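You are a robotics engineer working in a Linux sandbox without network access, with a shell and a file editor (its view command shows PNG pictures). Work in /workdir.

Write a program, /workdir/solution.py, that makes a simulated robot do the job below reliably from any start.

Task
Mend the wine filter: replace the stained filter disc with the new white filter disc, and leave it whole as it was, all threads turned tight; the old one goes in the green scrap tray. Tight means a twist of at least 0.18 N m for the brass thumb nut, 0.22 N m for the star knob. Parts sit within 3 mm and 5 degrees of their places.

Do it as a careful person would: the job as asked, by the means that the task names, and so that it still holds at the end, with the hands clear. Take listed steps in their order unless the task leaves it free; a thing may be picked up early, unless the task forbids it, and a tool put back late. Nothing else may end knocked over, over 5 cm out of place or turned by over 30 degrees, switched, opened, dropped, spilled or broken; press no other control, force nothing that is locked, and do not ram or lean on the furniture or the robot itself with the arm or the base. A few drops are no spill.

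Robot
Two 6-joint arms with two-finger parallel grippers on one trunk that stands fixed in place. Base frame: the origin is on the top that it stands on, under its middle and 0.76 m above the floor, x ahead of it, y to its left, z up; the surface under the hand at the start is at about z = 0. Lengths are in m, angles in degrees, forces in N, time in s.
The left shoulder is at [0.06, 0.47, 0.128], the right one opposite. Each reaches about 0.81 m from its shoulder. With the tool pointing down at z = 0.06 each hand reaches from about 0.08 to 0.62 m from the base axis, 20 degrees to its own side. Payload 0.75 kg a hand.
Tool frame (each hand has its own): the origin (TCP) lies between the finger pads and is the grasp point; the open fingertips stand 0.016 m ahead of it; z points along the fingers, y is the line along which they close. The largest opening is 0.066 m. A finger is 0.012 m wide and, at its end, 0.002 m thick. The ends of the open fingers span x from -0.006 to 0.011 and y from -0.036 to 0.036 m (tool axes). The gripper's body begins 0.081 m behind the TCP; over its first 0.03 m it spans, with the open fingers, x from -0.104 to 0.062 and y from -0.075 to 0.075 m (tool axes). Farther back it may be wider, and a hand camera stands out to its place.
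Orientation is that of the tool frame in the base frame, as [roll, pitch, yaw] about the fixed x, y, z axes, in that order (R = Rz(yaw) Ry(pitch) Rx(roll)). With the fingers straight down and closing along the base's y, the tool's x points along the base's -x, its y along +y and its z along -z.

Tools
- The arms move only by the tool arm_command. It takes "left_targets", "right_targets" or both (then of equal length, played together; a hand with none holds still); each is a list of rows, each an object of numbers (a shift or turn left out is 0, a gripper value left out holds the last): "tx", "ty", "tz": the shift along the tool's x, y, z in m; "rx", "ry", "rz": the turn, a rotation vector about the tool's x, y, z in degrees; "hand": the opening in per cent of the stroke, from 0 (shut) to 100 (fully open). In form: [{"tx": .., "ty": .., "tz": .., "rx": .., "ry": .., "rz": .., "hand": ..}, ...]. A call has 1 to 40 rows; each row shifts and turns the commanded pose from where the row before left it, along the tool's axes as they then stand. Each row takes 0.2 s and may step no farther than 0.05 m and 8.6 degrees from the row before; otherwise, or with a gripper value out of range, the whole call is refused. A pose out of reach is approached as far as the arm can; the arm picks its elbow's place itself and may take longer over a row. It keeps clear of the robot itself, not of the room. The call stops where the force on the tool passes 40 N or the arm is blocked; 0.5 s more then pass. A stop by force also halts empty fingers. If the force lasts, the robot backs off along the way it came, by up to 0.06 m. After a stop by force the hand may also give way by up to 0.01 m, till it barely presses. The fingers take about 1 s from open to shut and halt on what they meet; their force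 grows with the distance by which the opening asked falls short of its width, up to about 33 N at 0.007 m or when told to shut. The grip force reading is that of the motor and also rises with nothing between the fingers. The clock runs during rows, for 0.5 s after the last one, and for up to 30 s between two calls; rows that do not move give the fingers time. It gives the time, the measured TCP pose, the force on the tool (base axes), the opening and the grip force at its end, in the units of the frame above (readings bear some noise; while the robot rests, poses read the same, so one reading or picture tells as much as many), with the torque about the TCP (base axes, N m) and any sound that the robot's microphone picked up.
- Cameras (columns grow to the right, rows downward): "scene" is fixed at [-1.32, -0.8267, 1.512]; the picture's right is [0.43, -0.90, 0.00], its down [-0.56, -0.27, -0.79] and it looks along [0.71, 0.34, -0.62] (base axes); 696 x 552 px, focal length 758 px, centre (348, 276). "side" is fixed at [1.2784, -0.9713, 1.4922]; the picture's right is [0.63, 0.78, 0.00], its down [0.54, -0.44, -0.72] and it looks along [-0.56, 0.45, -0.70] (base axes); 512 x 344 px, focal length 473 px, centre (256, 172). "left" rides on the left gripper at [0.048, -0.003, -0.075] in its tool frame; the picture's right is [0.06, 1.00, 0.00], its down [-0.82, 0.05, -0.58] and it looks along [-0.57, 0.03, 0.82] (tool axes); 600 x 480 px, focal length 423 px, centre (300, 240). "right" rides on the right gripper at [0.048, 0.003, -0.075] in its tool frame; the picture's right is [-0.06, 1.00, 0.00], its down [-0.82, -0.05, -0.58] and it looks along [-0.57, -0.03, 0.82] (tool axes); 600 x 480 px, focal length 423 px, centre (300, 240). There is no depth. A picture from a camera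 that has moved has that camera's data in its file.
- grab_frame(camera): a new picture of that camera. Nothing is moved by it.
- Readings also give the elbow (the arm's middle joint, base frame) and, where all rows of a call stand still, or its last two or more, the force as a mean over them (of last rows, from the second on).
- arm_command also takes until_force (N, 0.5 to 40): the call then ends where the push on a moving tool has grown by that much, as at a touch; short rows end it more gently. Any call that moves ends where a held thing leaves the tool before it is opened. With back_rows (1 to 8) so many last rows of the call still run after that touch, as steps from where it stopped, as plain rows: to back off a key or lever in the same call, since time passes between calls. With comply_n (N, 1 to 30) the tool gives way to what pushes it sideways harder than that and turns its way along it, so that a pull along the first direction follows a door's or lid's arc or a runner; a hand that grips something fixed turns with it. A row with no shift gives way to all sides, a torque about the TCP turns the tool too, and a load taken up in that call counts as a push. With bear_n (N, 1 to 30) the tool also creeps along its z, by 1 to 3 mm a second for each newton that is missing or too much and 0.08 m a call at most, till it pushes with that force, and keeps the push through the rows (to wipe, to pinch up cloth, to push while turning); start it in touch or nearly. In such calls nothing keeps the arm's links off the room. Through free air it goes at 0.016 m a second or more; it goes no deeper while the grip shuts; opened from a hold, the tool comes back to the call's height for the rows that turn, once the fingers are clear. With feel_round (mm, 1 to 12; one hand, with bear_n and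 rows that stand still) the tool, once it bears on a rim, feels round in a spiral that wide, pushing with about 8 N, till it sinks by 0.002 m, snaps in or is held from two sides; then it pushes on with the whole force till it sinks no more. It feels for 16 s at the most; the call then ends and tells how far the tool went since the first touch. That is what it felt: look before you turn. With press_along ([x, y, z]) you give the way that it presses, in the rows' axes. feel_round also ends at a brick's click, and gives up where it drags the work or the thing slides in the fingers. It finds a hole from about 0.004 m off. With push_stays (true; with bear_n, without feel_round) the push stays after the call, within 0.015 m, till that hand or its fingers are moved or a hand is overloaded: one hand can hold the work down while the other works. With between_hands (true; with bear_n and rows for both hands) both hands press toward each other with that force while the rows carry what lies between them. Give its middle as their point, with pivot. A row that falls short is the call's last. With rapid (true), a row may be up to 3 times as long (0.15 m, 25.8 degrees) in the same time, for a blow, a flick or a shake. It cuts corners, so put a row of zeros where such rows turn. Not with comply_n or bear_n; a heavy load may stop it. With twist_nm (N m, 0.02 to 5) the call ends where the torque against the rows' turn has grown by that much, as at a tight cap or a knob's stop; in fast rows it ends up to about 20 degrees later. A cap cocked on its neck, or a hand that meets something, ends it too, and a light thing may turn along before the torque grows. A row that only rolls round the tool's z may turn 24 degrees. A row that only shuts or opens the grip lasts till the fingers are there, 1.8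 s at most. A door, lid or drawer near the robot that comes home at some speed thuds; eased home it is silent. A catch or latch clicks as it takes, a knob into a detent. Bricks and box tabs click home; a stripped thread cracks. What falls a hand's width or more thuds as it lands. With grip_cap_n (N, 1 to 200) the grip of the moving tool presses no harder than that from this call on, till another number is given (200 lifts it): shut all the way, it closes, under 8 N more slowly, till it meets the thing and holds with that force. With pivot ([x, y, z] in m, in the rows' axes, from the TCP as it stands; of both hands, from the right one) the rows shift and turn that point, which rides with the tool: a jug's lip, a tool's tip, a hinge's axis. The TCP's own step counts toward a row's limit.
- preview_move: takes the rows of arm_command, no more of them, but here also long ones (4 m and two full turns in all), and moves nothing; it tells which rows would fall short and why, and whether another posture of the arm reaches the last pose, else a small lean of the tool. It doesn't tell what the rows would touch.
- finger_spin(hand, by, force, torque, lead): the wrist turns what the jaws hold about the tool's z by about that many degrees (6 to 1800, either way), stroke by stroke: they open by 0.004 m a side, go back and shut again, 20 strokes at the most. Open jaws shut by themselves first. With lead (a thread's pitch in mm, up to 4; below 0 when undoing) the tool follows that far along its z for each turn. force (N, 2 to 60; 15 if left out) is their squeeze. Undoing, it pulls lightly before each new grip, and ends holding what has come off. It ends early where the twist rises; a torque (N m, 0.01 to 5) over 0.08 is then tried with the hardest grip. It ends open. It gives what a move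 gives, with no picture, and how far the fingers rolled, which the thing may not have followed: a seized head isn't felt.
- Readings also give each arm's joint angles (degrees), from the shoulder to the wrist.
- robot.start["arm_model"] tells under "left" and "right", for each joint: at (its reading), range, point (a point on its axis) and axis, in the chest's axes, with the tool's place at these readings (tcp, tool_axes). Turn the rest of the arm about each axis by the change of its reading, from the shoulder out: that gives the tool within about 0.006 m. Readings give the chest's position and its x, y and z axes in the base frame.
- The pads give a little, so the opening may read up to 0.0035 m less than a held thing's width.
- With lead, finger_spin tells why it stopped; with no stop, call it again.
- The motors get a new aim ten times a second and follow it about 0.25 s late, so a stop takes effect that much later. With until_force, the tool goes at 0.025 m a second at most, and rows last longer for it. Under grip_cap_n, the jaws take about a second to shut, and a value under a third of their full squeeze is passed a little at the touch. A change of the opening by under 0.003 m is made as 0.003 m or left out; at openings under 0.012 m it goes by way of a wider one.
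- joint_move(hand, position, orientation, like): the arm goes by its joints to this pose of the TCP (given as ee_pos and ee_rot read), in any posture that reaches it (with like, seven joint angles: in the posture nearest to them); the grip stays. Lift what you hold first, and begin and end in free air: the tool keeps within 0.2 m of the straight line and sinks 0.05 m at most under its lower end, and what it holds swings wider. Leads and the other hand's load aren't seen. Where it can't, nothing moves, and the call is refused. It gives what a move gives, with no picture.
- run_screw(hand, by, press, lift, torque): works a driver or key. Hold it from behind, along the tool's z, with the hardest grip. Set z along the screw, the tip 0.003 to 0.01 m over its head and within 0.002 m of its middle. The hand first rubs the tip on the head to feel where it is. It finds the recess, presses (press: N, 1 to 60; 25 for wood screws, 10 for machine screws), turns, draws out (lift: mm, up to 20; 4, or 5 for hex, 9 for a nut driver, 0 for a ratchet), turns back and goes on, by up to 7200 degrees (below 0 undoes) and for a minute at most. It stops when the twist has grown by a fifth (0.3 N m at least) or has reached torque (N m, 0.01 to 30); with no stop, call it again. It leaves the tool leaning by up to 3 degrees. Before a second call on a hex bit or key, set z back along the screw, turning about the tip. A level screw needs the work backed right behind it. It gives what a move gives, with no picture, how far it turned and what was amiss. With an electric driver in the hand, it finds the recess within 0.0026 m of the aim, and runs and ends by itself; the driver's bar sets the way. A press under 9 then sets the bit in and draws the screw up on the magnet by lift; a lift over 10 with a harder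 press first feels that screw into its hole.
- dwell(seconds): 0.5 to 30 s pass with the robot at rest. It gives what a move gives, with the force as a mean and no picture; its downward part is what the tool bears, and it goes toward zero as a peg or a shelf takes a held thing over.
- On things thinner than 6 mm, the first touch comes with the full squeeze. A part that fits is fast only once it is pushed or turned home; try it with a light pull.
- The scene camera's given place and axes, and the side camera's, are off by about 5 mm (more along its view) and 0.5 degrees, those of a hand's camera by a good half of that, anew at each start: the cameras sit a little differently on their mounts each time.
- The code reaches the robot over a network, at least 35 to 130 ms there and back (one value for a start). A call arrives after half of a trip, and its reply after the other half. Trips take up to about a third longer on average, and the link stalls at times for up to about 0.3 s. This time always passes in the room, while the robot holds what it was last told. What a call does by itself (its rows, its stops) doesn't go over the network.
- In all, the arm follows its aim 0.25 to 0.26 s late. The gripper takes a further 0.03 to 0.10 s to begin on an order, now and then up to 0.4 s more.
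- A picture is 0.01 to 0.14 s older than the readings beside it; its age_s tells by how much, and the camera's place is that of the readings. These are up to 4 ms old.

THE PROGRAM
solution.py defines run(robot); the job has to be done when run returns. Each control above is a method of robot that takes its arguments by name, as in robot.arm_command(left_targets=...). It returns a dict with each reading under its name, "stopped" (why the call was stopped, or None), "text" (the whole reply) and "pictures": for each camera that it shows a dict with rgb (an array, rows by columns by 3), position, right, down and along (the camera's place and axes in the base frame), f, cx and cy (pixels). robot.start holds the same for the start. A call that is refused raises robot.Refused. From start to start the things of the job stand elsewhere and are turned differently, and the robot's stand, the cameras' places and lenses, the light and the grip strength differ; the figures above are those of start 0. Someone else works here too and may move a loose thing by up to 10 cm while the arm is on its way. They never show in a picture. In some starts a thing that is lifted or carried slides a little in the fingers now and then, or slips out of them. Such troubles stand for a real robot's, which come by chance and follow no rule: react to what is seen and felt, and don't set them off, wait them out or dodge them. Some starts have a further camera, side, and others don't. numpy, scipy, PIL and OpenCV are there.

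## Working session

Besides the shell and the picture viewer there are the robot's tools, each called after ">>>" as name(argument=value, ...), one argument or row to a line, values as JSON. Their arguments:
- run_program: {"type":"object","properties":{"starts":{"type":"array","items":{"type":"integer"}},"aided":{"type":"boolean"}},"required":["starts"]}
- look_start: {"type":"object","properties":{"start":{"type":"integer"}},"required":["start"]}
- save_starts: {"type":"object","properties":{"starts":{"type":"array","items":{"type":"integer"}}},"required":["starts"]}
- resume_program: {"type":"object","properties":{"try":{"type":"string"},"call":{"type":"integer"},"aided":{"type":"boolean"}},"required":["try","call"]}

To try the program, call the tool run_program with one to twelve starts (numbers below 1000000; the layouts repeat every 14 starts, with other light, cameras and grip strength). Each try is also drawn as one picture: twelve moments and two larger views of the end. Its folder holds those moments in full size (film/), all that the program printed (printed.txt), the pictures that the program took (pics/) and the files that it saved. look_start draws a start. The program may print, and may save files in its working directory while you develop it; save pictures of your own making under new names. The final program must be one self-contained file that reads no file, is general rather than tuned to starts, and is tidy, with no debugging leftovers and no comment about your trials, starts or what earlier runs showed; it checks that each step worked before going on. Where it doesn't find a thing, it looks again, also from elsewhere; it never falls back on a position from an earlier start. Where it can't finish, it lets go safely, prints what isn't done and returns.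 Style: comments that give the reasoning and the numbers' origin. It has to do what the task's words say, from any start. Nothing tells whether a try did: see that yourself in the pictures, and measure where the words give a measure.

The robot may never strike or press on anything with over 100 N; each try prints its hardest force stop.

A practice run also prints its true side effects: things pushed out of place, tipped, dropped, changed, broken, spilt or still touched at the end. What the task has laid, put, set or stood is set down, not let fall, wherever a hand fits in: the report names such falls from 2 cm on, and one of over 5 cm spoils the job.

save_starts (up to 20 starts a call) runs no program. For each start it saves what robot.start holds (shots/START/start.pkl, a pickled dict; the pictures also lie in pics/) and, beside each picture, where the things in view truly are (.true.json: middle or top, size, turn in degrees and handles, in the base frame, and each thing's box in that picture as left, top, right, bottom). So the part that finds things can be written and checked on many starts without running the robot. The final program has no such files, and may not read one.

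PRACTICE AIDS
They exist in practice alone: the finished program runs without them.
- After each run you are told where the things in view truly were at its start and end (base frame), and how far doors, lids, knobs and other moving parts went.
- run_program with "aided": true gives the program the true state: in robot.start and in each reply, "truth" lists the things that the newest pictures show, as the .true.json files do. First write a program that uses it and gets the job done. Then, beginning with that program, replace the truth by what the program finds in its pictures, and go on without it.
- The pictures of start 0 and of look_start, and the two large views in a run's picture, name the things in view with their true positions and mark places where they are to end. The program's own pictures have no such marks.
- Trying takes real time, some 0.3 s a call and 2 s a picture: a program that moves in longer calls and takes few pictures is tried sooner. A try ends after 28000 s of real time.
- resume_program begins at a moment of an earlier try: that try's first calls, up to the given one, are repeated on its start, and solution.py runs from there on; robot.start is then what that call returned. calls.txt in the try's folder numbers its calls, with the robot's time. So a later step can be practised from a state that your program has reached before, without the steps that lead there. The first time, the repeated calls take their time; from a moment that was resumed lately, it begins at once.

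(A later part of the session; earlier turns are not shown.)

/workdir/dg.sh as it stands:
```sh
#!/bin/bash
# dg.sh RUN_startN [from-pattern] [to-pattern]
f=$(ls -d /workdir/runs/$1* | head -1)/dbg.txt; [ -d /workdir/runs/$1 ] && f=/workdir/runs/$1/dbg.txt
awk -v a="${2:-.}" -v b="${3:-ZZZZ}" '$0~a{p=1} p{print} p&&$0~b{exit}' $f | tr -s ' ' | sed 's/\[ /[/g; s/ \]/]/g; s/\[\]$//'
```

```bash
cd /workdir && ls && cat build.py && wc -l src/*.py
```

```text
__pycache__
build.py
dbgsol.py
dg.sh
dq.sh
ed.py
ex_carry.py
ex_chaos.py
ex_drop.py
ex_lock.py
ex_rec.py
hook.py
knob.cnt
lock.cnt
mock.py
mont.py
off.py
off2.py
old
pics
pv.py
rec.cnt
rest.cnt
runs
scen.txt
shots
solution.py
src
start0
t_d.py
t_dome.py
t_dome2.py
t_dome3.py
t_drops.py
t_knob.py
t_ly.py
t_ly2.py
t_nut.py
t_nut2.py
t_plan.py
t_reg.py
t_tint.py
t_v.py
t_z.py
v
vz.py
import sys,glob
final='final' in sys.argv
text=''.join(open(f).read() for f in sorted(glob.glob('/workdir/src/*.py')))
open('/workdir/dbgsol.py','w').write(text)
if final: text=''.join(l for l in text.splitlines(True) if not l.rstrip().endswith('#D'))
else: text="import sys; sys.path.insert(0,'/workdir')\n"+text
compile(text,'solution.py','exec'); open('/workdir/solution.py','w').write(text); print(len(text.splitlines()),'lines')
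  431 src/a_vision.py
  384 src/b_arm.py
  719 src/c_job.py
 1534 total
```

```bash
cd /workdir && cat dq.sh && ls tries | tail -30
```

```text
#!/bin/bash
# brief log
/workdir/dg.sh "$@" | grep -v -E "nudge|[lr] move|marks|roll|# look_at *$" | sed -E 's/; (glass|water|orange|apple|fruit|disc board|board|leaflet|base|scrap|green)[^;]*//g' | cut -c1-170ls: cannot access 'tries': No such file or directory
```

```bash
cd /workdir; cat dg.sh; ls runs | tail -15; ./dq.sh 047_start75 | tail -90
```

```text
#!/bin/bash
# dg.sh RUN_startN [from-pattern] [to-pattern]
f=$(ls -d /workdir/runs/$1* | head -1)/dbg.txt; [ -d /workdir/runs/$1 ] && f=/workdir/runs/$1/dbg.txt
awk -v a="${2:-.}" -v b="${3:-ZZZZ}" '$0~a{p=1} p{print} p&&$0~b{exit}' $f | tr -s ' ' | sed 's/\[ /[/g; s/ \]/]/g; s/\[\]$//'
044_start62
045_start62
046_start62
047_start70
047_start71
047_start72
047_start73
047_start74
047_start75
047_start76
047_start77
047_start78
047_start79
047_start80
047_start81
534 734 ready [-0.3 0.8 -0.8]
535 736 grip 0.0348 [95.8 174.7 102.2]
537 738 FIT dome
539 742 # in_hand dome dome (244, -7, 131) t1 y-88.0
539 742 find dome [246.3 -6.8 180.7] d [0.7 0.4 0.7] share 0.89 [0.6 -1.5]
539 742 held dome [0.4 -0.1 4.4] slid [0.1 0.8 -0.7] [-0.4 0.3] share 0.89 0.0348
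549 752 blocked at [247.9 -7.1 132.6]
550 752 # in_hand dome dome (246, -8, 78) t0 y-88.0
550 752 find dome [247.7 -6.8 128.3] d [0. -0. 0.1] share 0.89 [0.5 -0.2]
550 752 held dome [0.4 -0. 4.4] slid [-0. 0. -0.1] [-0.8 0.5] share 0.89 0.0348
550 752 fitted dome [0.7 -0.4 1.2]
555 757 # hover dome 
555 757 find dome [247.9 -6.7 128.] d [0.9 -0.3 0.9] share 0.96 [0. 0.]
555 757 SEATED dome [0.9 -0.3 0.9]
559 764 # hover star knob 
559 764 find star knob [429.5 174.3 27.4] d [0. 0.1 0.3] share 0.74 [-0. -0.]
559 764 PICK star knob
565 769 # seize star knob 
565 769 find star knob [429.3 174.1 27.8] d [-0.2 -0.2 0.4] share 0.80 [-0. 0.]
571 775 ready [0.3 0.4 0.2]
572 777 grip 0.0384 [429.4 174.2 20.1]
573 778 FIT star knob
575 782 # in_hand star knob knob (242, -7, 162) t1 y39.0
575 782 find star knob [245.6 -4. 176.] d [0.9 2.5 -1.5] share 0.60 [3. 0.2]
575 782 held star knob [-2.8 -1.1 -5.7] slid [-2.6 -0.8 1.5] [-0.5 -2.9] share 0.60 0.0384
585 792 blocked at [247.2 -7.8 156.1]
587 794 blocked at [247.2 -7.8 156.]
588 794 # in_hand star knob dome (245, -8, 78) t0 y-88.0; knob (245, -8, 148) t4 y39.0
588 794 find star knob [247. -7.9 164.] d [-1.5 -2.9 2.3] share 0.78 [-1.5 -2.]
588 794 held star knob [0.2 0.2 -8.] slid [3. 1.3 -2.3] [2.3 1.1] share 0.78 0.0384
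588 794 fitted star knob [-0.1 -1.5 2.4]
592 802 AGAIN the star knob's thread doesn't take
595 805 PUT star knob [427.7 174.4 1.1]
597 809 # in_hand star knob knob (430, 173, 55) t4 y119.0
597 809 find star knob [432.4 173.3 70.7] d [0.4 0.3 0.4] share 0.83 [1.3 -0.5]
597 809 held star knob [0.5 -0.2 -8.4] slid [0.3 -0.4 -0.4] [1.8 0.2] share 0.83 0.0384
603 816 blocked at [429.9 171.8 20.9]
603 816 down at [2.7 -2.5 1.2]
613 830 # hover star knob knob (427, 172, 14) t0 y119.0
613 830 find star knob [428. 173.1 27.2] d [-2.3 1.1 -0.9] share 0.77 [-0. 0.]
617 837 # hover dome 
617 837 find dome [247.6 -6.7 127.7] d [0.5 -0.3 0.6] share 0.93 [0. -0.]
617 837 SEATED dome [0.5 -0.3 0.6]
621 844 # hover star knob 
621 844 find star knob [428.2 173. 27.3] d [0.1 -0.1 0.] share 0.75 [0. -0.]
621 844 PICK star knob
627 849 # seize star knob 
627 849 find star knob [428. 172.5 27.8] d [-0.1 -0.5 0.6] share 0.82 [0. 0.]
631 853 ready [-0.2 -0.1 0.6]
632 855 grip 0.0393 [428.6 171.9 20.9]
634 857 FIT star knob
636 861 # in_hand star knob knob (240, -6, 160) t0 y90.0
636 861 find star knob [242.1 -5.8 175.9] d [-0.2 -0. -0.6] share 0.72 [-0.8 -1.7]
636 861 held star knob [0.2 0.3 -7.] slid [0. 0.2 0.6] [1.5 0.7] share 0.72 0.0393
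642 867 blocked at [247.2 -6.2 156.5]
644 869 blocked at [247.2 -6.2 156.4]
645 869 # in_hand star knob knob (245, -7, 147) t0 y91.0
645 869 find star knob [246.9 -6. 163.5] d [0.1 0.2 0.1] share 0.77 [-1.4 1.9]
645 869 held star knob [-0.1 0.2 -7.1] slid [-0.2 -0.1 -0.1] [-1.3 1.4] share 0.77 0.0393
645 869 fitted star knob [-0.1 0.4 1.9]
649 878 blocked at [247.6 -6.1 154.5]
654 886 # seize star knob white (245, -8, 48) t0 y-90.0; white (246, -7, 76) t0 y-109.0; dome (245, -8, 78) t0 y-87.0; nut (245, -7, 97) t0 y28.0; knob (245, -7, 146) t0 
654 886 find star knob [247.3 -6. 161.4] d [0.3 0.5 0.9] share 0.70 [0. 0.]
658 890 ready [-0.1 0. 0.1]
659 891 grip 0.0393 [247.3 -5.9 154.2]
666 906 # seize star knob knob (245, -7, 145) t0 y164.0
666 906 find star knob [247.4 -6.1 160.5] d [0.1 -0.1 0.3] share 0.75 [0. 0.]
670 910 ready [-0.3 0.1 -0.4]
671 912 grip 0.039 [247.4 -5.5 154.]
678 927 # seize star knob knob (245, -7, 144) t0 y-165.0
678 927 find star knob [247.3 -6.2 159.8] d [-0.1 -0.2 0.4] share 0.72 [-0. 0.]
680 929 ready [-0.3 -0.2 -0.7]
681 930 grip 0.039 [247.6 -6.3 153.8]
688 947 # seize star knob knob (245, -7, 142) t0 y-133.0
688 947 find star knob [247.3 -5.8 158.3] d [0.1 0.4 -0.3] share 0.75 [0. 0.]
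691 950 ready [0.1 0.5 -0.3]
692 952 grip 0.039 [247.3 -5.5 150.]
699 966 # seize star knob knob (245, -7, 141) t0 y-102.0
699 966 find star knob [247.3 -6.3 157.3] d [-0. -0.5 0.2] share 0.72 [-0. 0.]
702 969 ready [0. 0.3 -0.]
703 971 grip 0.0387 [247.2 -6.2 150.6]
710 986 # seize star knob knob (245, -7, 140) t0 y-70.0
710 986 find star knob [247.2 -5.8 155.6] d [-0.1 0.4 -0.6] share 0.73 [0. 0.]
713 989 ready [-0.1 0.4 -0.5]
714 991 grip 0.0384 [247.4 -5.7 148.6]
732 1015 TIGHT 0.52 [0.14, 0.12, 0.14, 0.1, 0.19, 0.18]
738 1022 # hover star knob white (245, -7, 76) t0 y-109.0; knob (245, -7, 139) t0 y71.0
738 1022 find star knob [247.5 -5.6 154.9] d [0.3 0.3 0.8] share 0.97 [-0. 0.]
738 1022 SEATED star knob [0.3 0.3 0.8]
740 1027 # end white (245, -8, 48) t0 y-90.0
```

```bash
cd /workdir && cat src/a_vision.py
```

```text
"""Mend the wine filter: replace its stained disc with the new one.

The filter is a stack on a threaded rod: base, lower disc, stained disc, thumb nut, clear dome, star knob. The left arm
takes off knob, dome and nut and sets them down. The right arm, on the tray's side, scraps the stained disc. The left
arm then puts on the new disc, the nut, the dome and the knob.

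The bores leave about a millimetre of play, while the arms' readings are off by millimetres and degrees. Therefore:
- each arm first calibrates itself with its hand camera on a disc;
- a part is found by fitting its round edges in that camera's picture, last of all right before it is gripped;
- each small move is aimed anew from the readings, with the lead that the joints' friction needs.
The force readings are mostly friction, so a touch is told from the hand not getting on. A part that has slipped or
been moved is looked for however it lies, stood on its spot again, and the step is repeated.

Lengths are in m, angles in rad, twists in N m. A part's place is the middle of its top.
"""
from collections import namedtuple
from functools import partial
from itertools import chain, islice, product

import cv2
import numpy as np
from scipy.optimize import least_squares
from scipy.spatial.transform import Rotation
from hook import Proxy, say, saw, mm  #D

UP = np.array([0.0, 0.0, 1.0])
LEVEL = np.array([1.0, 1.0, 0.0])
RAD = np.pi / 180


# ---------------------------------------------------------------- Geometry

def turn(vector):
    """Rotation matrix of a rotation vector (radians)."""
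    return cv2.Rodrigues(np.asarray(vector, float))[0]


def turn_of(matrix):
    """Rotation vector (radians) of a rotation matrix."""
    return Rotation.from_matrix(matrix).as_rotvec()


def between(a, b):
    """The least rotation that takes the direction a to the direction b."""
    across = np.cross(a, b)
    return turn(across / max(np.linalg.norm(across), 1e-9) * angle_between(a, b))


def angle_between(a, b):
    return np.arctan2(np.linalg.norm(np.cross(a, b)), a @ b)


def unit(vector):
    return vector / np.linalg.norm(vector, axis=-1, keepdims=True)


def toward(angle):
    return np.array([np.cos(angle), np.sin(angle), 0.0])


def apart(a, b):
    """Level distance between places."""
    return np.linalg.norm((a - b)[..., :2], axis=-1)


def at_height(place, z):
    return np.r_[place[:2], z]


def gaps(points, solids):
    """How far each point is from the nearest of some upright cylinders (x, y, radius, bottom, top); below 0 inside."""
    solids, points = np.array(solids), points[..., None, :]
    beyond_ends = np.maximum(solids[:, 3] - points[..., 2], points[..., 2] - solids[:, 4])
    beyond_side = np.hypot(points[..., 0] - solids[:, 0], points[..., 1] - solids[:, 1]) - solids[:, 2]
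    return np.maximum(beyond_side, beyond_ends).min(axis=-1)


# ---------------------------------------------------------------- Pictures

def sample(image, pixels):
    """Bilinear values of an image at an (n, m, 2) array of pixel places."""
    return cv2.remap(image, pixels.astype(np.float32), None, cv2.INTER_LINEAR, borderMode=cv2.BORDER_REPLICATE)


def table_colour(rgb):
    """The grey of the table top: leaving out the dark fingers, the bluer half of the pixels (wood and fruit are warm)."""
    pixels = rgb[::4, ::4].reshape(-1, 3).astype(float) + 1
    pixels = pixels[pixels.mean(axis=1) > 80]
    cool = pixels[:, 2] / pixels[:, 0]
    return np.median(pixels[cool > np.median(cool)], axis=0)


class View:
    """A picture with the place and axes (right, down, along) of its camera; hidden marks the fingers' pixels."""

    def __init__(self, picture, grey, axes, place, hidden=None):
        self.f, self.centre = picture["f"], np.array([picture["cx"] - 0.5, picture["cy"] - 0.5])
        self.axes, self.place = axes, place
        self.raw = picture["rgb"]  #D
        # Dividing by the table's grey cancels light and colour cast; the slight blur evens out the grain. Differences
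        # of logarithms ignore shadows, and the 0.08 keeps the grain of dark pixels out of them.
        rgb = cv2.GaussianBlur(picture["rgb"].astype(np.float32), (0, 0), 0.7) / grey.astype(np.float32)
        red, green, blue = cv2.split(np.log(cv2.GaussianBlur(rgb, (0, 0), 0.8) + 0.08))
        self.channel = {
            "colour": rgb,
            "bright": np.minimum(rgb.max(axis=2) + 1.5 * np.ptp(rgb, axis=2), 1.1),  # low only on black: the knob
            "cream": (rgb[..., 0] + rgb[..., 1]) / 2 - 0.75 * rgb[..., 2],  # a white disc's face, not its grey rim or hub
            "red": red - green,  # the stained face
            "yellow": green - blue,  # brass
            "green": green - np.maximum(red, blue),  # the tray
        }
        # The dome's wall makes the table some 7 % more yellow. Neutral greys do too, but they also look redder.
        yellow, red = (cv2.GaussianBlur(self.channel[name], (0, 0), 1.5) for name in ("yellow", "red"))
        self.channel["tinted"] = ((abs(yellow - 0.075) < 0.045) & (abs(red) < 0.028)).astype(np.float32)
        self.free = np.ones(rgb.shape[:2], np.float32)
        if hidden is not None:
            self.free[hidden] = 0
        self.free[:3] = self.free[-3:] = self.free[:, :3] = self.free[:, -3:] = 0

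    def project(self, points):
        local = (points - self.place) @ self.axes
        return self.centre + self.f * local[..., :2] / np.maximum(local[..., 2:], 1e-3)

    def off_ray(self, point, other):
        """How far point lies from the line of sight to other."""
        return np.linalg.norm(np.cross(point - self.place, unit(other - self.place)))

    def on_level(self, pixels, z):
        """Where the rays of these pixels meet the level z."""
        rays = np.c_[(pixels - self.centre) / self.f, np.ones(len(pixels))] @ self.axes.T
        return self.place + rays * ((z - self.place[2]) / np.minimum(rays[:, 2:], -1e-3))

    def from_above(self, middle, reach, cell):
        """Pixel places of a level square grid about middle: rows along x, columns along y."""
        steps = np.arange(-round(reach / cell), round(reach / cell) + 1) * cell
        grid = np.stack(np.meshgrid(steps, steps, [0.0], indexing="ij"), axis=-1)[:, :, 0]
        return self.project(middle + grid), steps

    def edges(self, pixels, normals, channel, sign, width):
        """The strongest edge within width pixels along each normal: its offset, its step, and whether it's in sight."""
        along = np.arange(-width - 1.5, width + 1.6, 0.5)
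        places = pixels[:, None] + along[None, :, None] * normals[:, None]
        profile = sample(self.channel[channel], places)
        step = profile[:, 4:] - profile[:, :-4]  # across 2 px, the width of a blurred edge
        if sign:
            step = sign * step
        else:
            step = np.sqrt((np.atleast_3d(step) ** 2).mean(axis=2))
        along = along[2:-2]
        free = sample(self.free, places)[:, 2:-2] > 0.99
        # Of like edges the nearer one wins; a parabola through the peak places it between the samples.
        best = np.argmax((step * free * (1 - 0.4 * (along / width) ** 2))[:, 1:-1], axis=1) + 1
        rows = np.arange(len(best))
        before, peak, after = (step[rows, best + k] for k in (-1, 0, 1))
        offset = along[best] + 0.25 * np.clip((before - after) / np.minimum(before - 2 * peak + after, -1e-6), -2, 2)
        return offset, peak * free[rows, best], free[:, len(along) // 2]


# ---------------------------------------------------------------- The parts

class Ring:
    """An edge round an upright part's axis, at a height over its top (so mostly below 0).

    sign: +1 where the channel rises outward, -1 where it falls, 0 for either. half: +1 for the side toward the camera
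    alone, -1 for the far side. step: the least change that counts, above the channel's grain. coarse: whether the edge
    is plain enough to search by. lobes: how far the knob's six lobes stand out.
    """

    def __init__(self, radius, height, channel, sign, half=0, step=0.04, coarse=True, lobes=0.0):
        self.radius, self.height, self.channel, self.sign = radius, height, channel, sign
        self.half, self.step, self.coarse = half, step, coarse
        angle = np.linspace(0, 2 * np.pi, int(np.clip(radius * 3000, 36, 96)), endpoint=False)
        self.radial = np.c_[np.cos(angle), np.sin(angle), 0 * angle]
        self.points = (radius + lobes * np.cos(6 * angle))[:, None] * self.radial + UP * height
        self.outward = unit(np.cross(np.roll(self.points, -1, 0) - np.roll(self.points, 1, 0), UP))

    def shown(self, eye):
        return self.half * ((eye - self.points) * self.outward).sum(1) >= 0


class Rim(Ring):
    """A ring seen from any side: the part's own solids tell what shows of it. outline: only where it bounds the part."""
    # Steps along the line of sight, close enough not to miss a disc's plate.
    RAY = np.array([0.002, 0.005, 0.009, 0.015, 0.024, 0.036])[:, None, None]

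    def __init__(self, solids, *ring, outline=False, **options):
        super().__init__(*ring, **options)
        self.solids, self.ray = solids, np.r_[self.RAY, -self.RAY] if outline else self.RAY

    def shown(self, eye):
        points = self.radius * self.radial + UP * self.height
        return gaps(points + self.ray * unit(eye - points), self.solids).min(axis=0) > -0.0004


class Part:
    """A part of the filter. Its sizes are triangulated from close pictures of it; heights count from its top.

    solids: its shape, as cylinders. rings, rims: its edges when upright, and when it lies anyhow. width: the opening
    that is read while it is held. depth: how far the fingertips go down it, about 1 mm short of what lies below.
    seat: its top's height over the table in the whole filter. grasp: the height to take it at when it lies askew.
    waist: the height about which it looks alike when turned over. phases: turns (degrees) from which to fit its lobes.
    pitch, thread: its thread's pitch and the length that it runs down. tight: the twist that the task asks for.
    """

    def __init__(self, name, solids, rings, rims, width, depth, seat, grasp, waist,
                 phases=(0,), pitch=0.0, thread=0.0, tight=0.0):
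        self.name, self.solids, self.seat = name, solids, seat
        self.radius, self.height = max(solid[2] for solid in solids), -min(solid[3] for solid in solids)
        self.width, self.depth, self.grasp, self.waist = width, depth, grasp, waist
        self.rings, self.rims, self.phases = rings, rims, phases
        self.pitch, self.thread, self.tight = pitch, thread, tight
        around = np.array([toward(angle) for angle in np.arange(0, 360, 20) * RAD])
        self.hull = np.concatenate([radius * around + UP * end for _, _, radius, *ends in solids for end in ends])


def disc(name, channel, seat):
    """A plate 100 mm across, with a narrow grey rim, on a hub 30 mm across."""
    solids = [(0, 0, 0.015, -0.028, 0), (0, 0, 0.05, -0.0248, -0.0162)]
    rings = [Ring(0.0472, -0.0166, channel, -1, -1), Ring(0.0475, -0.0157, channel, -1, 1),
             Ring(0.0151, 0, channel, 1, -1), Ring(0.015, -0.0133, channel, 1, 1),
             Ring(0.05, -0.0157, "colour", 0, -1, coarse=False), Ring(0.015, 0, "colour", 0, 1, coarse=False)]
    step = 0.15 if channel == "red" else 0.04
    rims = [Rim(solids, 0.0474, -0.0162, channel, -1, step=step), Rim(solids, 0.0474, -0.0246, channel, -1, step=step),
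            Rim(solids, 0.015, -0.0133, channel, 1, step=step), Rim(solids, 0.015, -0.0276, channel, 1, step=step),
            Rim(solids, 0.015, 0, "colour", 0)]
    return Part(name, solids, rings, rims, width=0.0286, depth=0.0123, seat=seat, grasp=-0.006, waist=-0.0204)


def nut():
    """A knurled brass cylinder with an M12 thread."""
    solids = [(0, 0, 0.0154, -0.015, 0)]
    rings = [Ring(0.0154, 0, "yellow", -1, -1, step=0.1), Ring(0.0153, 0, "colour", 0, 1),
             Ring(0.0154, -0.0148, "yellow", -1, 1, step=0.1, coarse=False)]
    rims = [rim for end in (0, -0.015) for rim in (Rim(solids, 0.0154, end, "yellow", -1, step=0.1, outline=True),
                                                   Rim(solids, 0.0062, end, "colour", 0, coarse=False))]
    return Part("thumb nut", solids, rings, rims, width=0.0286, depth=0.0132, seat=0.105, grasp=-0.0075, waist=-0.0075,
                pitch=0.00175, thread=0.0105, tight=0.18)


def dome():
    """The clear wall shows hardly any edges, so the dome is found, and held, by its neck; see also weigh()."""
    solids = [(0, 0, 0.018, -0.0125, 0), (0, 0, 0.045, -0.03, -0.0125), (0, 0, 0.063, -0.096, -0.03)]
    rings = [Ring(0.018, 0, "colour", 0, step=0.02), Ring(0.0067, 0, "colour", 0, step=0.02),
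             Ring(0.018, -0.0125, "colour", 0, 1, step=0.02, coarse=False)]
    rims = [Rim(solids[:1], radius, end, "colour", 0, step=0.02) for radius in (0.018, 0.0067) for end in (0, -0.0125)]
    return Part("dome", solids, rings, rims, width=0.0351, depth=0.0117, seat=0.126, grasp=-0.006, waist=-0.00625)


def knob():
    """A black six-lobed head on a shank with an M8 thread. Only its outline shows."""
    solids = [(0, 0, 0.02, -0.0135, -0.0038), (0, 0, 0.012, -0.027, 0)]
    rings = [Ring(0.0202, -0.0038, "bright", 1, -1, step=0.08, lobes=0.0018),
             Ring(0.0199, -0.0135, "bright", 1, 1, step=0.05, lobes=0.0019)]
    rims = [Rim(solids, radius, height, "bright", 1, step=0.08, lobes=lobes, outline=True)
            for radius, height, lobes in ((0.0202, -0.0038, 0.0018), (0.02, -0.0135, 0.0019), (0.012, -0.027, 0))]
    return Part("star knob", solids, rings, rims, width=0.039, depth=0.023, seat=0.153, grasp=-0.009, waist=-0.0087,
                phases=(0, 15, 30, 45), pitch=0.00125, thread=0.0075, tight=0.22)


LOWER, OLD, NEW = disc("lower disc", "cream", 0.062), disc("stained disc", "red", 0.090), disc("new disc", "cream", 0.090)
NUT, DOME, KNOB = nut(), dome(), knob()


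# ---------------------------------------------------------------- Finding the parts

class Fit(namedtuple("Fit", "top axes share")):
    """A part's pose (the middle of its top, its axes) and the share of its edges that the pictures bear out."""

    @property
    def tilt(self):
        return angle_between(self.axes[:, 2], UP)

    def at(self, height):
        return self.top + self.axes[:, 2] * height

    def turned_over(self, part):
        return Fit(self.at(2 * part.waist), self.axes * [1, -1, -1], self.share)


def best_first(fits):
    return sorted(fits, key=lambda fit: -fit.share)


def search(view, rings, middle, reach, cell, count=4, blur=1.5):
    """The likeliest places of an upright part's top on the level of middle.

    Seen from above, each ring is a circle of known size, which is correlated with the picture's slopes. These are
    capped, so that a whole faint ring outweighs a piece of a stark edge.
    """
    total = 0
    for ring in (ring for ring in rings if ring.coarse):
        pad = int(ring.radius / cell) + 3
        pixels, steps = view.from_above(middle + UP * ring.height, (round(reach / cell) + pad) * cell, cell)
        plane = np.atleast_3d(cv2.GaussianBlur(sample(view.channel[ring.channel], pixels), (0, 0), blur))
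        free = cv2.erode(sample(view.free, pixels), np.ones((5, 5)))
        slope = np.array(np.gradient(plane, axis=(0, 1))) * blur * 2.5
        size = np.sqrt((slope ** 2).sum(axis=0).mean(axis=2))
        slope *= (free / np.maximum(size, 2 * ring.step))[..., None]
        angles = np.linspace(0, 2 * np.pi, 240, endpoint=False)
        out = np.c_[np.cos(angles), np.sin(angles)]
        if ring.half:
            out = out[ring.half * out @ (view.place - middle)[:2] > 0]
        if ring.sign:
            fields, weights = slope, ring.sign * out
        else:  # doubling the angle makes opposite slopes count alike
            fields = [slope[0] ** 2 - slope[1] ** 2, 2 * slope[0] * slope[1]]
            weights = np.c_[out[:, 0] ** 2 - out[:, 1] ** 2, 2 * out[:, 0] * out[:, 1]]
        for field, weight in zip(fields, weights.T):
            kernel = np.zeros((2 * pad + 1, 2 * pad + 1), np.float32)
            np.add.at(kernel, tuple(np.round(pad + out * ring.radius / cell).astype(int).T), weight / len(out))
            total = total + cv2.matchTemplate(field.mean(axis=2).astype(np.float32), kernel, cv2.TM_CCORR)
    # A whole ring scores about 1.
    peaks = np.argwhere((total == cv2.dilate(total, np.ones((11, 11)))) & (total > max(0.5 * total.max(), 0.1)))
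    peaks = sorted(peaks, key=lambda peak: -total[tuple(peak)])[:count]
    return [middle + np.r_[steps[peak + pad], 0] for peak in peaks]


def refine(views, rings, top, axes, give, lean, widths=(8, 5, 3, 2, 2)):
    """Fit the rings to the edges within ever fewer pixels (widths) of them; an edge within 1 px bears the fit out.
    The part may lie about give off in height and lean off its axis."""
    first_top, first_axes = top, axes
    prior = 1 / np.array([0.02, 0.02, give, lean, lean, 0.3]) ** 2
    for width in widths:
        found, expected, in_sight = [], 0, 0
        for view, ring in product(views, rings):
            shown = ring.shown((view.place - top) @ axes)
            if not shown.any() or width > 3 and not ring.coarse:
                continue
            points, outward = top + ring.points[shown] @ axes.T, ring.outward[shown] @ axes.T
            pixels = view.project(points)
            moves = np.stack([view.project(points + 1e-5 * way) - pixels for way in np.eye(3)], axis=2) / 1e-5
            tangents = np.einsum("npk,nk->np", moves, np.cross(axes[:, 2], outward))
            normals = unit(np.c_[tangents[:, 1], -tangents[:, 0]])
            normals *= np.sign(np.einsum("np,npk,nk->n", normals, moves, outward))[:, None]
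            slopes = np.einsum("np,npk->nk", normals, moves)
            offset, step, free = view.edges(pixels, normals, ring.channel, ring.sign, width)
            use = free & (step > ring.step)
            expected, in_sight = expected + len(points), in_sight + free.sum()
            found.append(np.c_[ring.points[shown], slopes, (slopes * points).sum(1) + offset][use])
        if sum(map(len, found)) < 12:  # twice the six unknowns
            return Fit(top, axes, 0.0)
        points, slopes, wanted = np.split(np.concatenate(found), (3, 6), axis=1)

        def misses():
            return (slopes * (top + points @ axes.T)).sum(1) - wanted[:, 0]

        # Gauss-Newton with Cauchy weights against stray edges; 0.25 as neighbouring edge points err alike.
        for _ in range(4):
            miss, jacobian = misses(), np.c_[slopes, np.cross(points @ axes.T, slopes)]
            weight = 0.25 / (1 + (miss / max(0.5, width / 4)) ** 2)
            drift = np.r_[0, 0, top[2] - first_top[2], np.cross(first_axes[:, 2], axes[:, 2])[:2], 0]
            x = -np.linalg.solve(jacobian.T @ (jacobian * weight[:, None]) + np.diag(prior),
                                 jacobian.T @ (weight * miss) + prior * drift)
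            top, axes = top + x[:3], turn(x[3:]) @ axes
    # What the fingers hide doesn't count against a fit, unless it is over half of it.
    return Fit(top, axes, (np.abs(misses()) < 1.0).sum() / max(in_sight, expected / 2))


def find(view, part, guess, reach, give=0.003, lean=0.002, least=0.5):
    """The upright part's fit within reach of guess, or None. The part itself bears out 0.7 to 1 of its edges; other
    things, under a half. For the nut both are a quarter less: its knurl frays its rim, and little else is yellow."""
    best = Fit(guess, np.eye(3), 0.0)
    for rise in (0, -1.7 * give, 1.7 * give):
        for top in search(view, part.rings, guess + UP * rise, reach, 0.001 if reach < 0.04 else 0.002):
            for phase in part.phases:
                fit = refine([view], part.rings, top, turn(UP * phase * RAD), give, lean,
                             (14, 10, 6, 3, 2, 2) if lean > 0.01 else (8, 5, 3, 2, 2))
                best = best_first([best, fit])[0]
        if best.share > 0.7:
            break
    say("  find", part.name, mm(best.top), "d", mm(best.top - guess), "share %.2f" % best.share, (best.axes[:2, 2] / RAD).round(1))  #D
    return best if best.share > least * (0.75 if part is NUT else 1) else None


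def lying_ways():
    """Axes for a part that lies anyhow, some 30 degrees apart."""
    for tilt in np.arange(0, 181, 30) * RAD:
        for heading in np.linspace(0, 2 * np.pi, max(1, round(12 * np.sin(tilt))), endpoint=False):
            yield turn(toward(heading) * tilt)


WALL = np.array([0.055 * toward(angle * RAD) - UP * depth for angle in range(0, 360, 15) for depth in (0.04, 0.065, 0.09)])


def weigh(views, part, fit):
    """The dome's neck looks alike from both ends, and much like a hub or the nut. So its fit counts only as far as the
    pixels just inside its wall are tinted: most of them are on the table, a third to a half on the filter."""
    if part is not DOME:
        return fit
    tints = []
    for view in views:
        pixels = view.project(fit.top + WALL @ fit.axes.T)[None]
        free = sample(view.free, pixels)
        tints.append((sample(view.channel["tinted"], pixels) * free).sum() / max(free.sum(), len(WALL) / 2))
    return fit._replace(share=fit.share * np.sqrt(min(np.mean(tints) / 0.7, 1)))


def find_lying(view, part, guess, reach, count):
    """Fits of the part, however it lies, with its waist near guess. Blurred rings pick out blobs of its size."""
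    size, fits = part.rings[0].radius, []
    for top in search(view, part.rings, guess - UP * part.waist, reach, size / 8, count):
        blob = top + UP * part.waist
        width = int(0.4 * size * view.f / np.linalg.norm(blob - view.place)) + 2
        rough = [refine([view], part.rims, blob - axes[:, 2] * part.waist, axes, 0.02, 0.4, (width, width // 2 + 2, 4))
                 for axes in lying_ways()]
        for fit in best_first(rough)[:4]:
            fits += [refine([view], part.rims, way.top, way.axes @ turn(UP * phase * RAD), 0.02, 0.4, (10, 6, 4, 3, 2))
                     for way in (fit, fit.turned_over(part)) for phase in part.phases[::2]]
    return best_first(weigh([view], part, fit) for fit in fits)


def agree(views, part, fit):
    """The fit that suits all the views; its share is the mean of what each view makes of it."""
    fit = refine(views, part.rims, fit.top, fit.axes, 0.03, 0.5, (14, 10, 6, 4, 3))
    shares = [refine([view], part.rims, fit.top, fit.axes, 0.001, 0.02, (3, 2)).share for view in views]
    return weigh(views, part, fit._replace(share=np.mean(shares)))


def find_tray(view, z):
    """The middle of what shows of the green tray on a table at height z, or None; and whether that is all of it."""
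    green = cv2.morphologyEx(((view.channel["green"] > 0.12) * view.free).astype(np.uint8), cv2.MORPH_CLOSE, np.ones((5, 5)))
    piece = None
    for outline in sorted(cv2.findContours(green, cv2.RETR_EXTERNAL, cv2.CHAIN_APPROX_NONE)[0], key=len)[::-1][:3]:
        # The tray is 0.15 m square and 0.028 high, with a floor 4 mm thick. Taken at half height it looks a little larger.
        middle, sides, _ = cv2.minAreaRect(view.on_level(outline[:, 0], z + 0.014)[:, :2].astype(np.float32))
        say("  tray", mm(np.array(middle)), mm(np.array(sides)))  #D
        if 0.14 < min(sides) and max(sides) < 0.21:
            return np.r_[middle, z + 0.004], True
        if piece is None and 0.03 < min(sides) and max(sides) < 0.21:
            piece = np.r_[middle, z + 0.004]
    return piece, False
```

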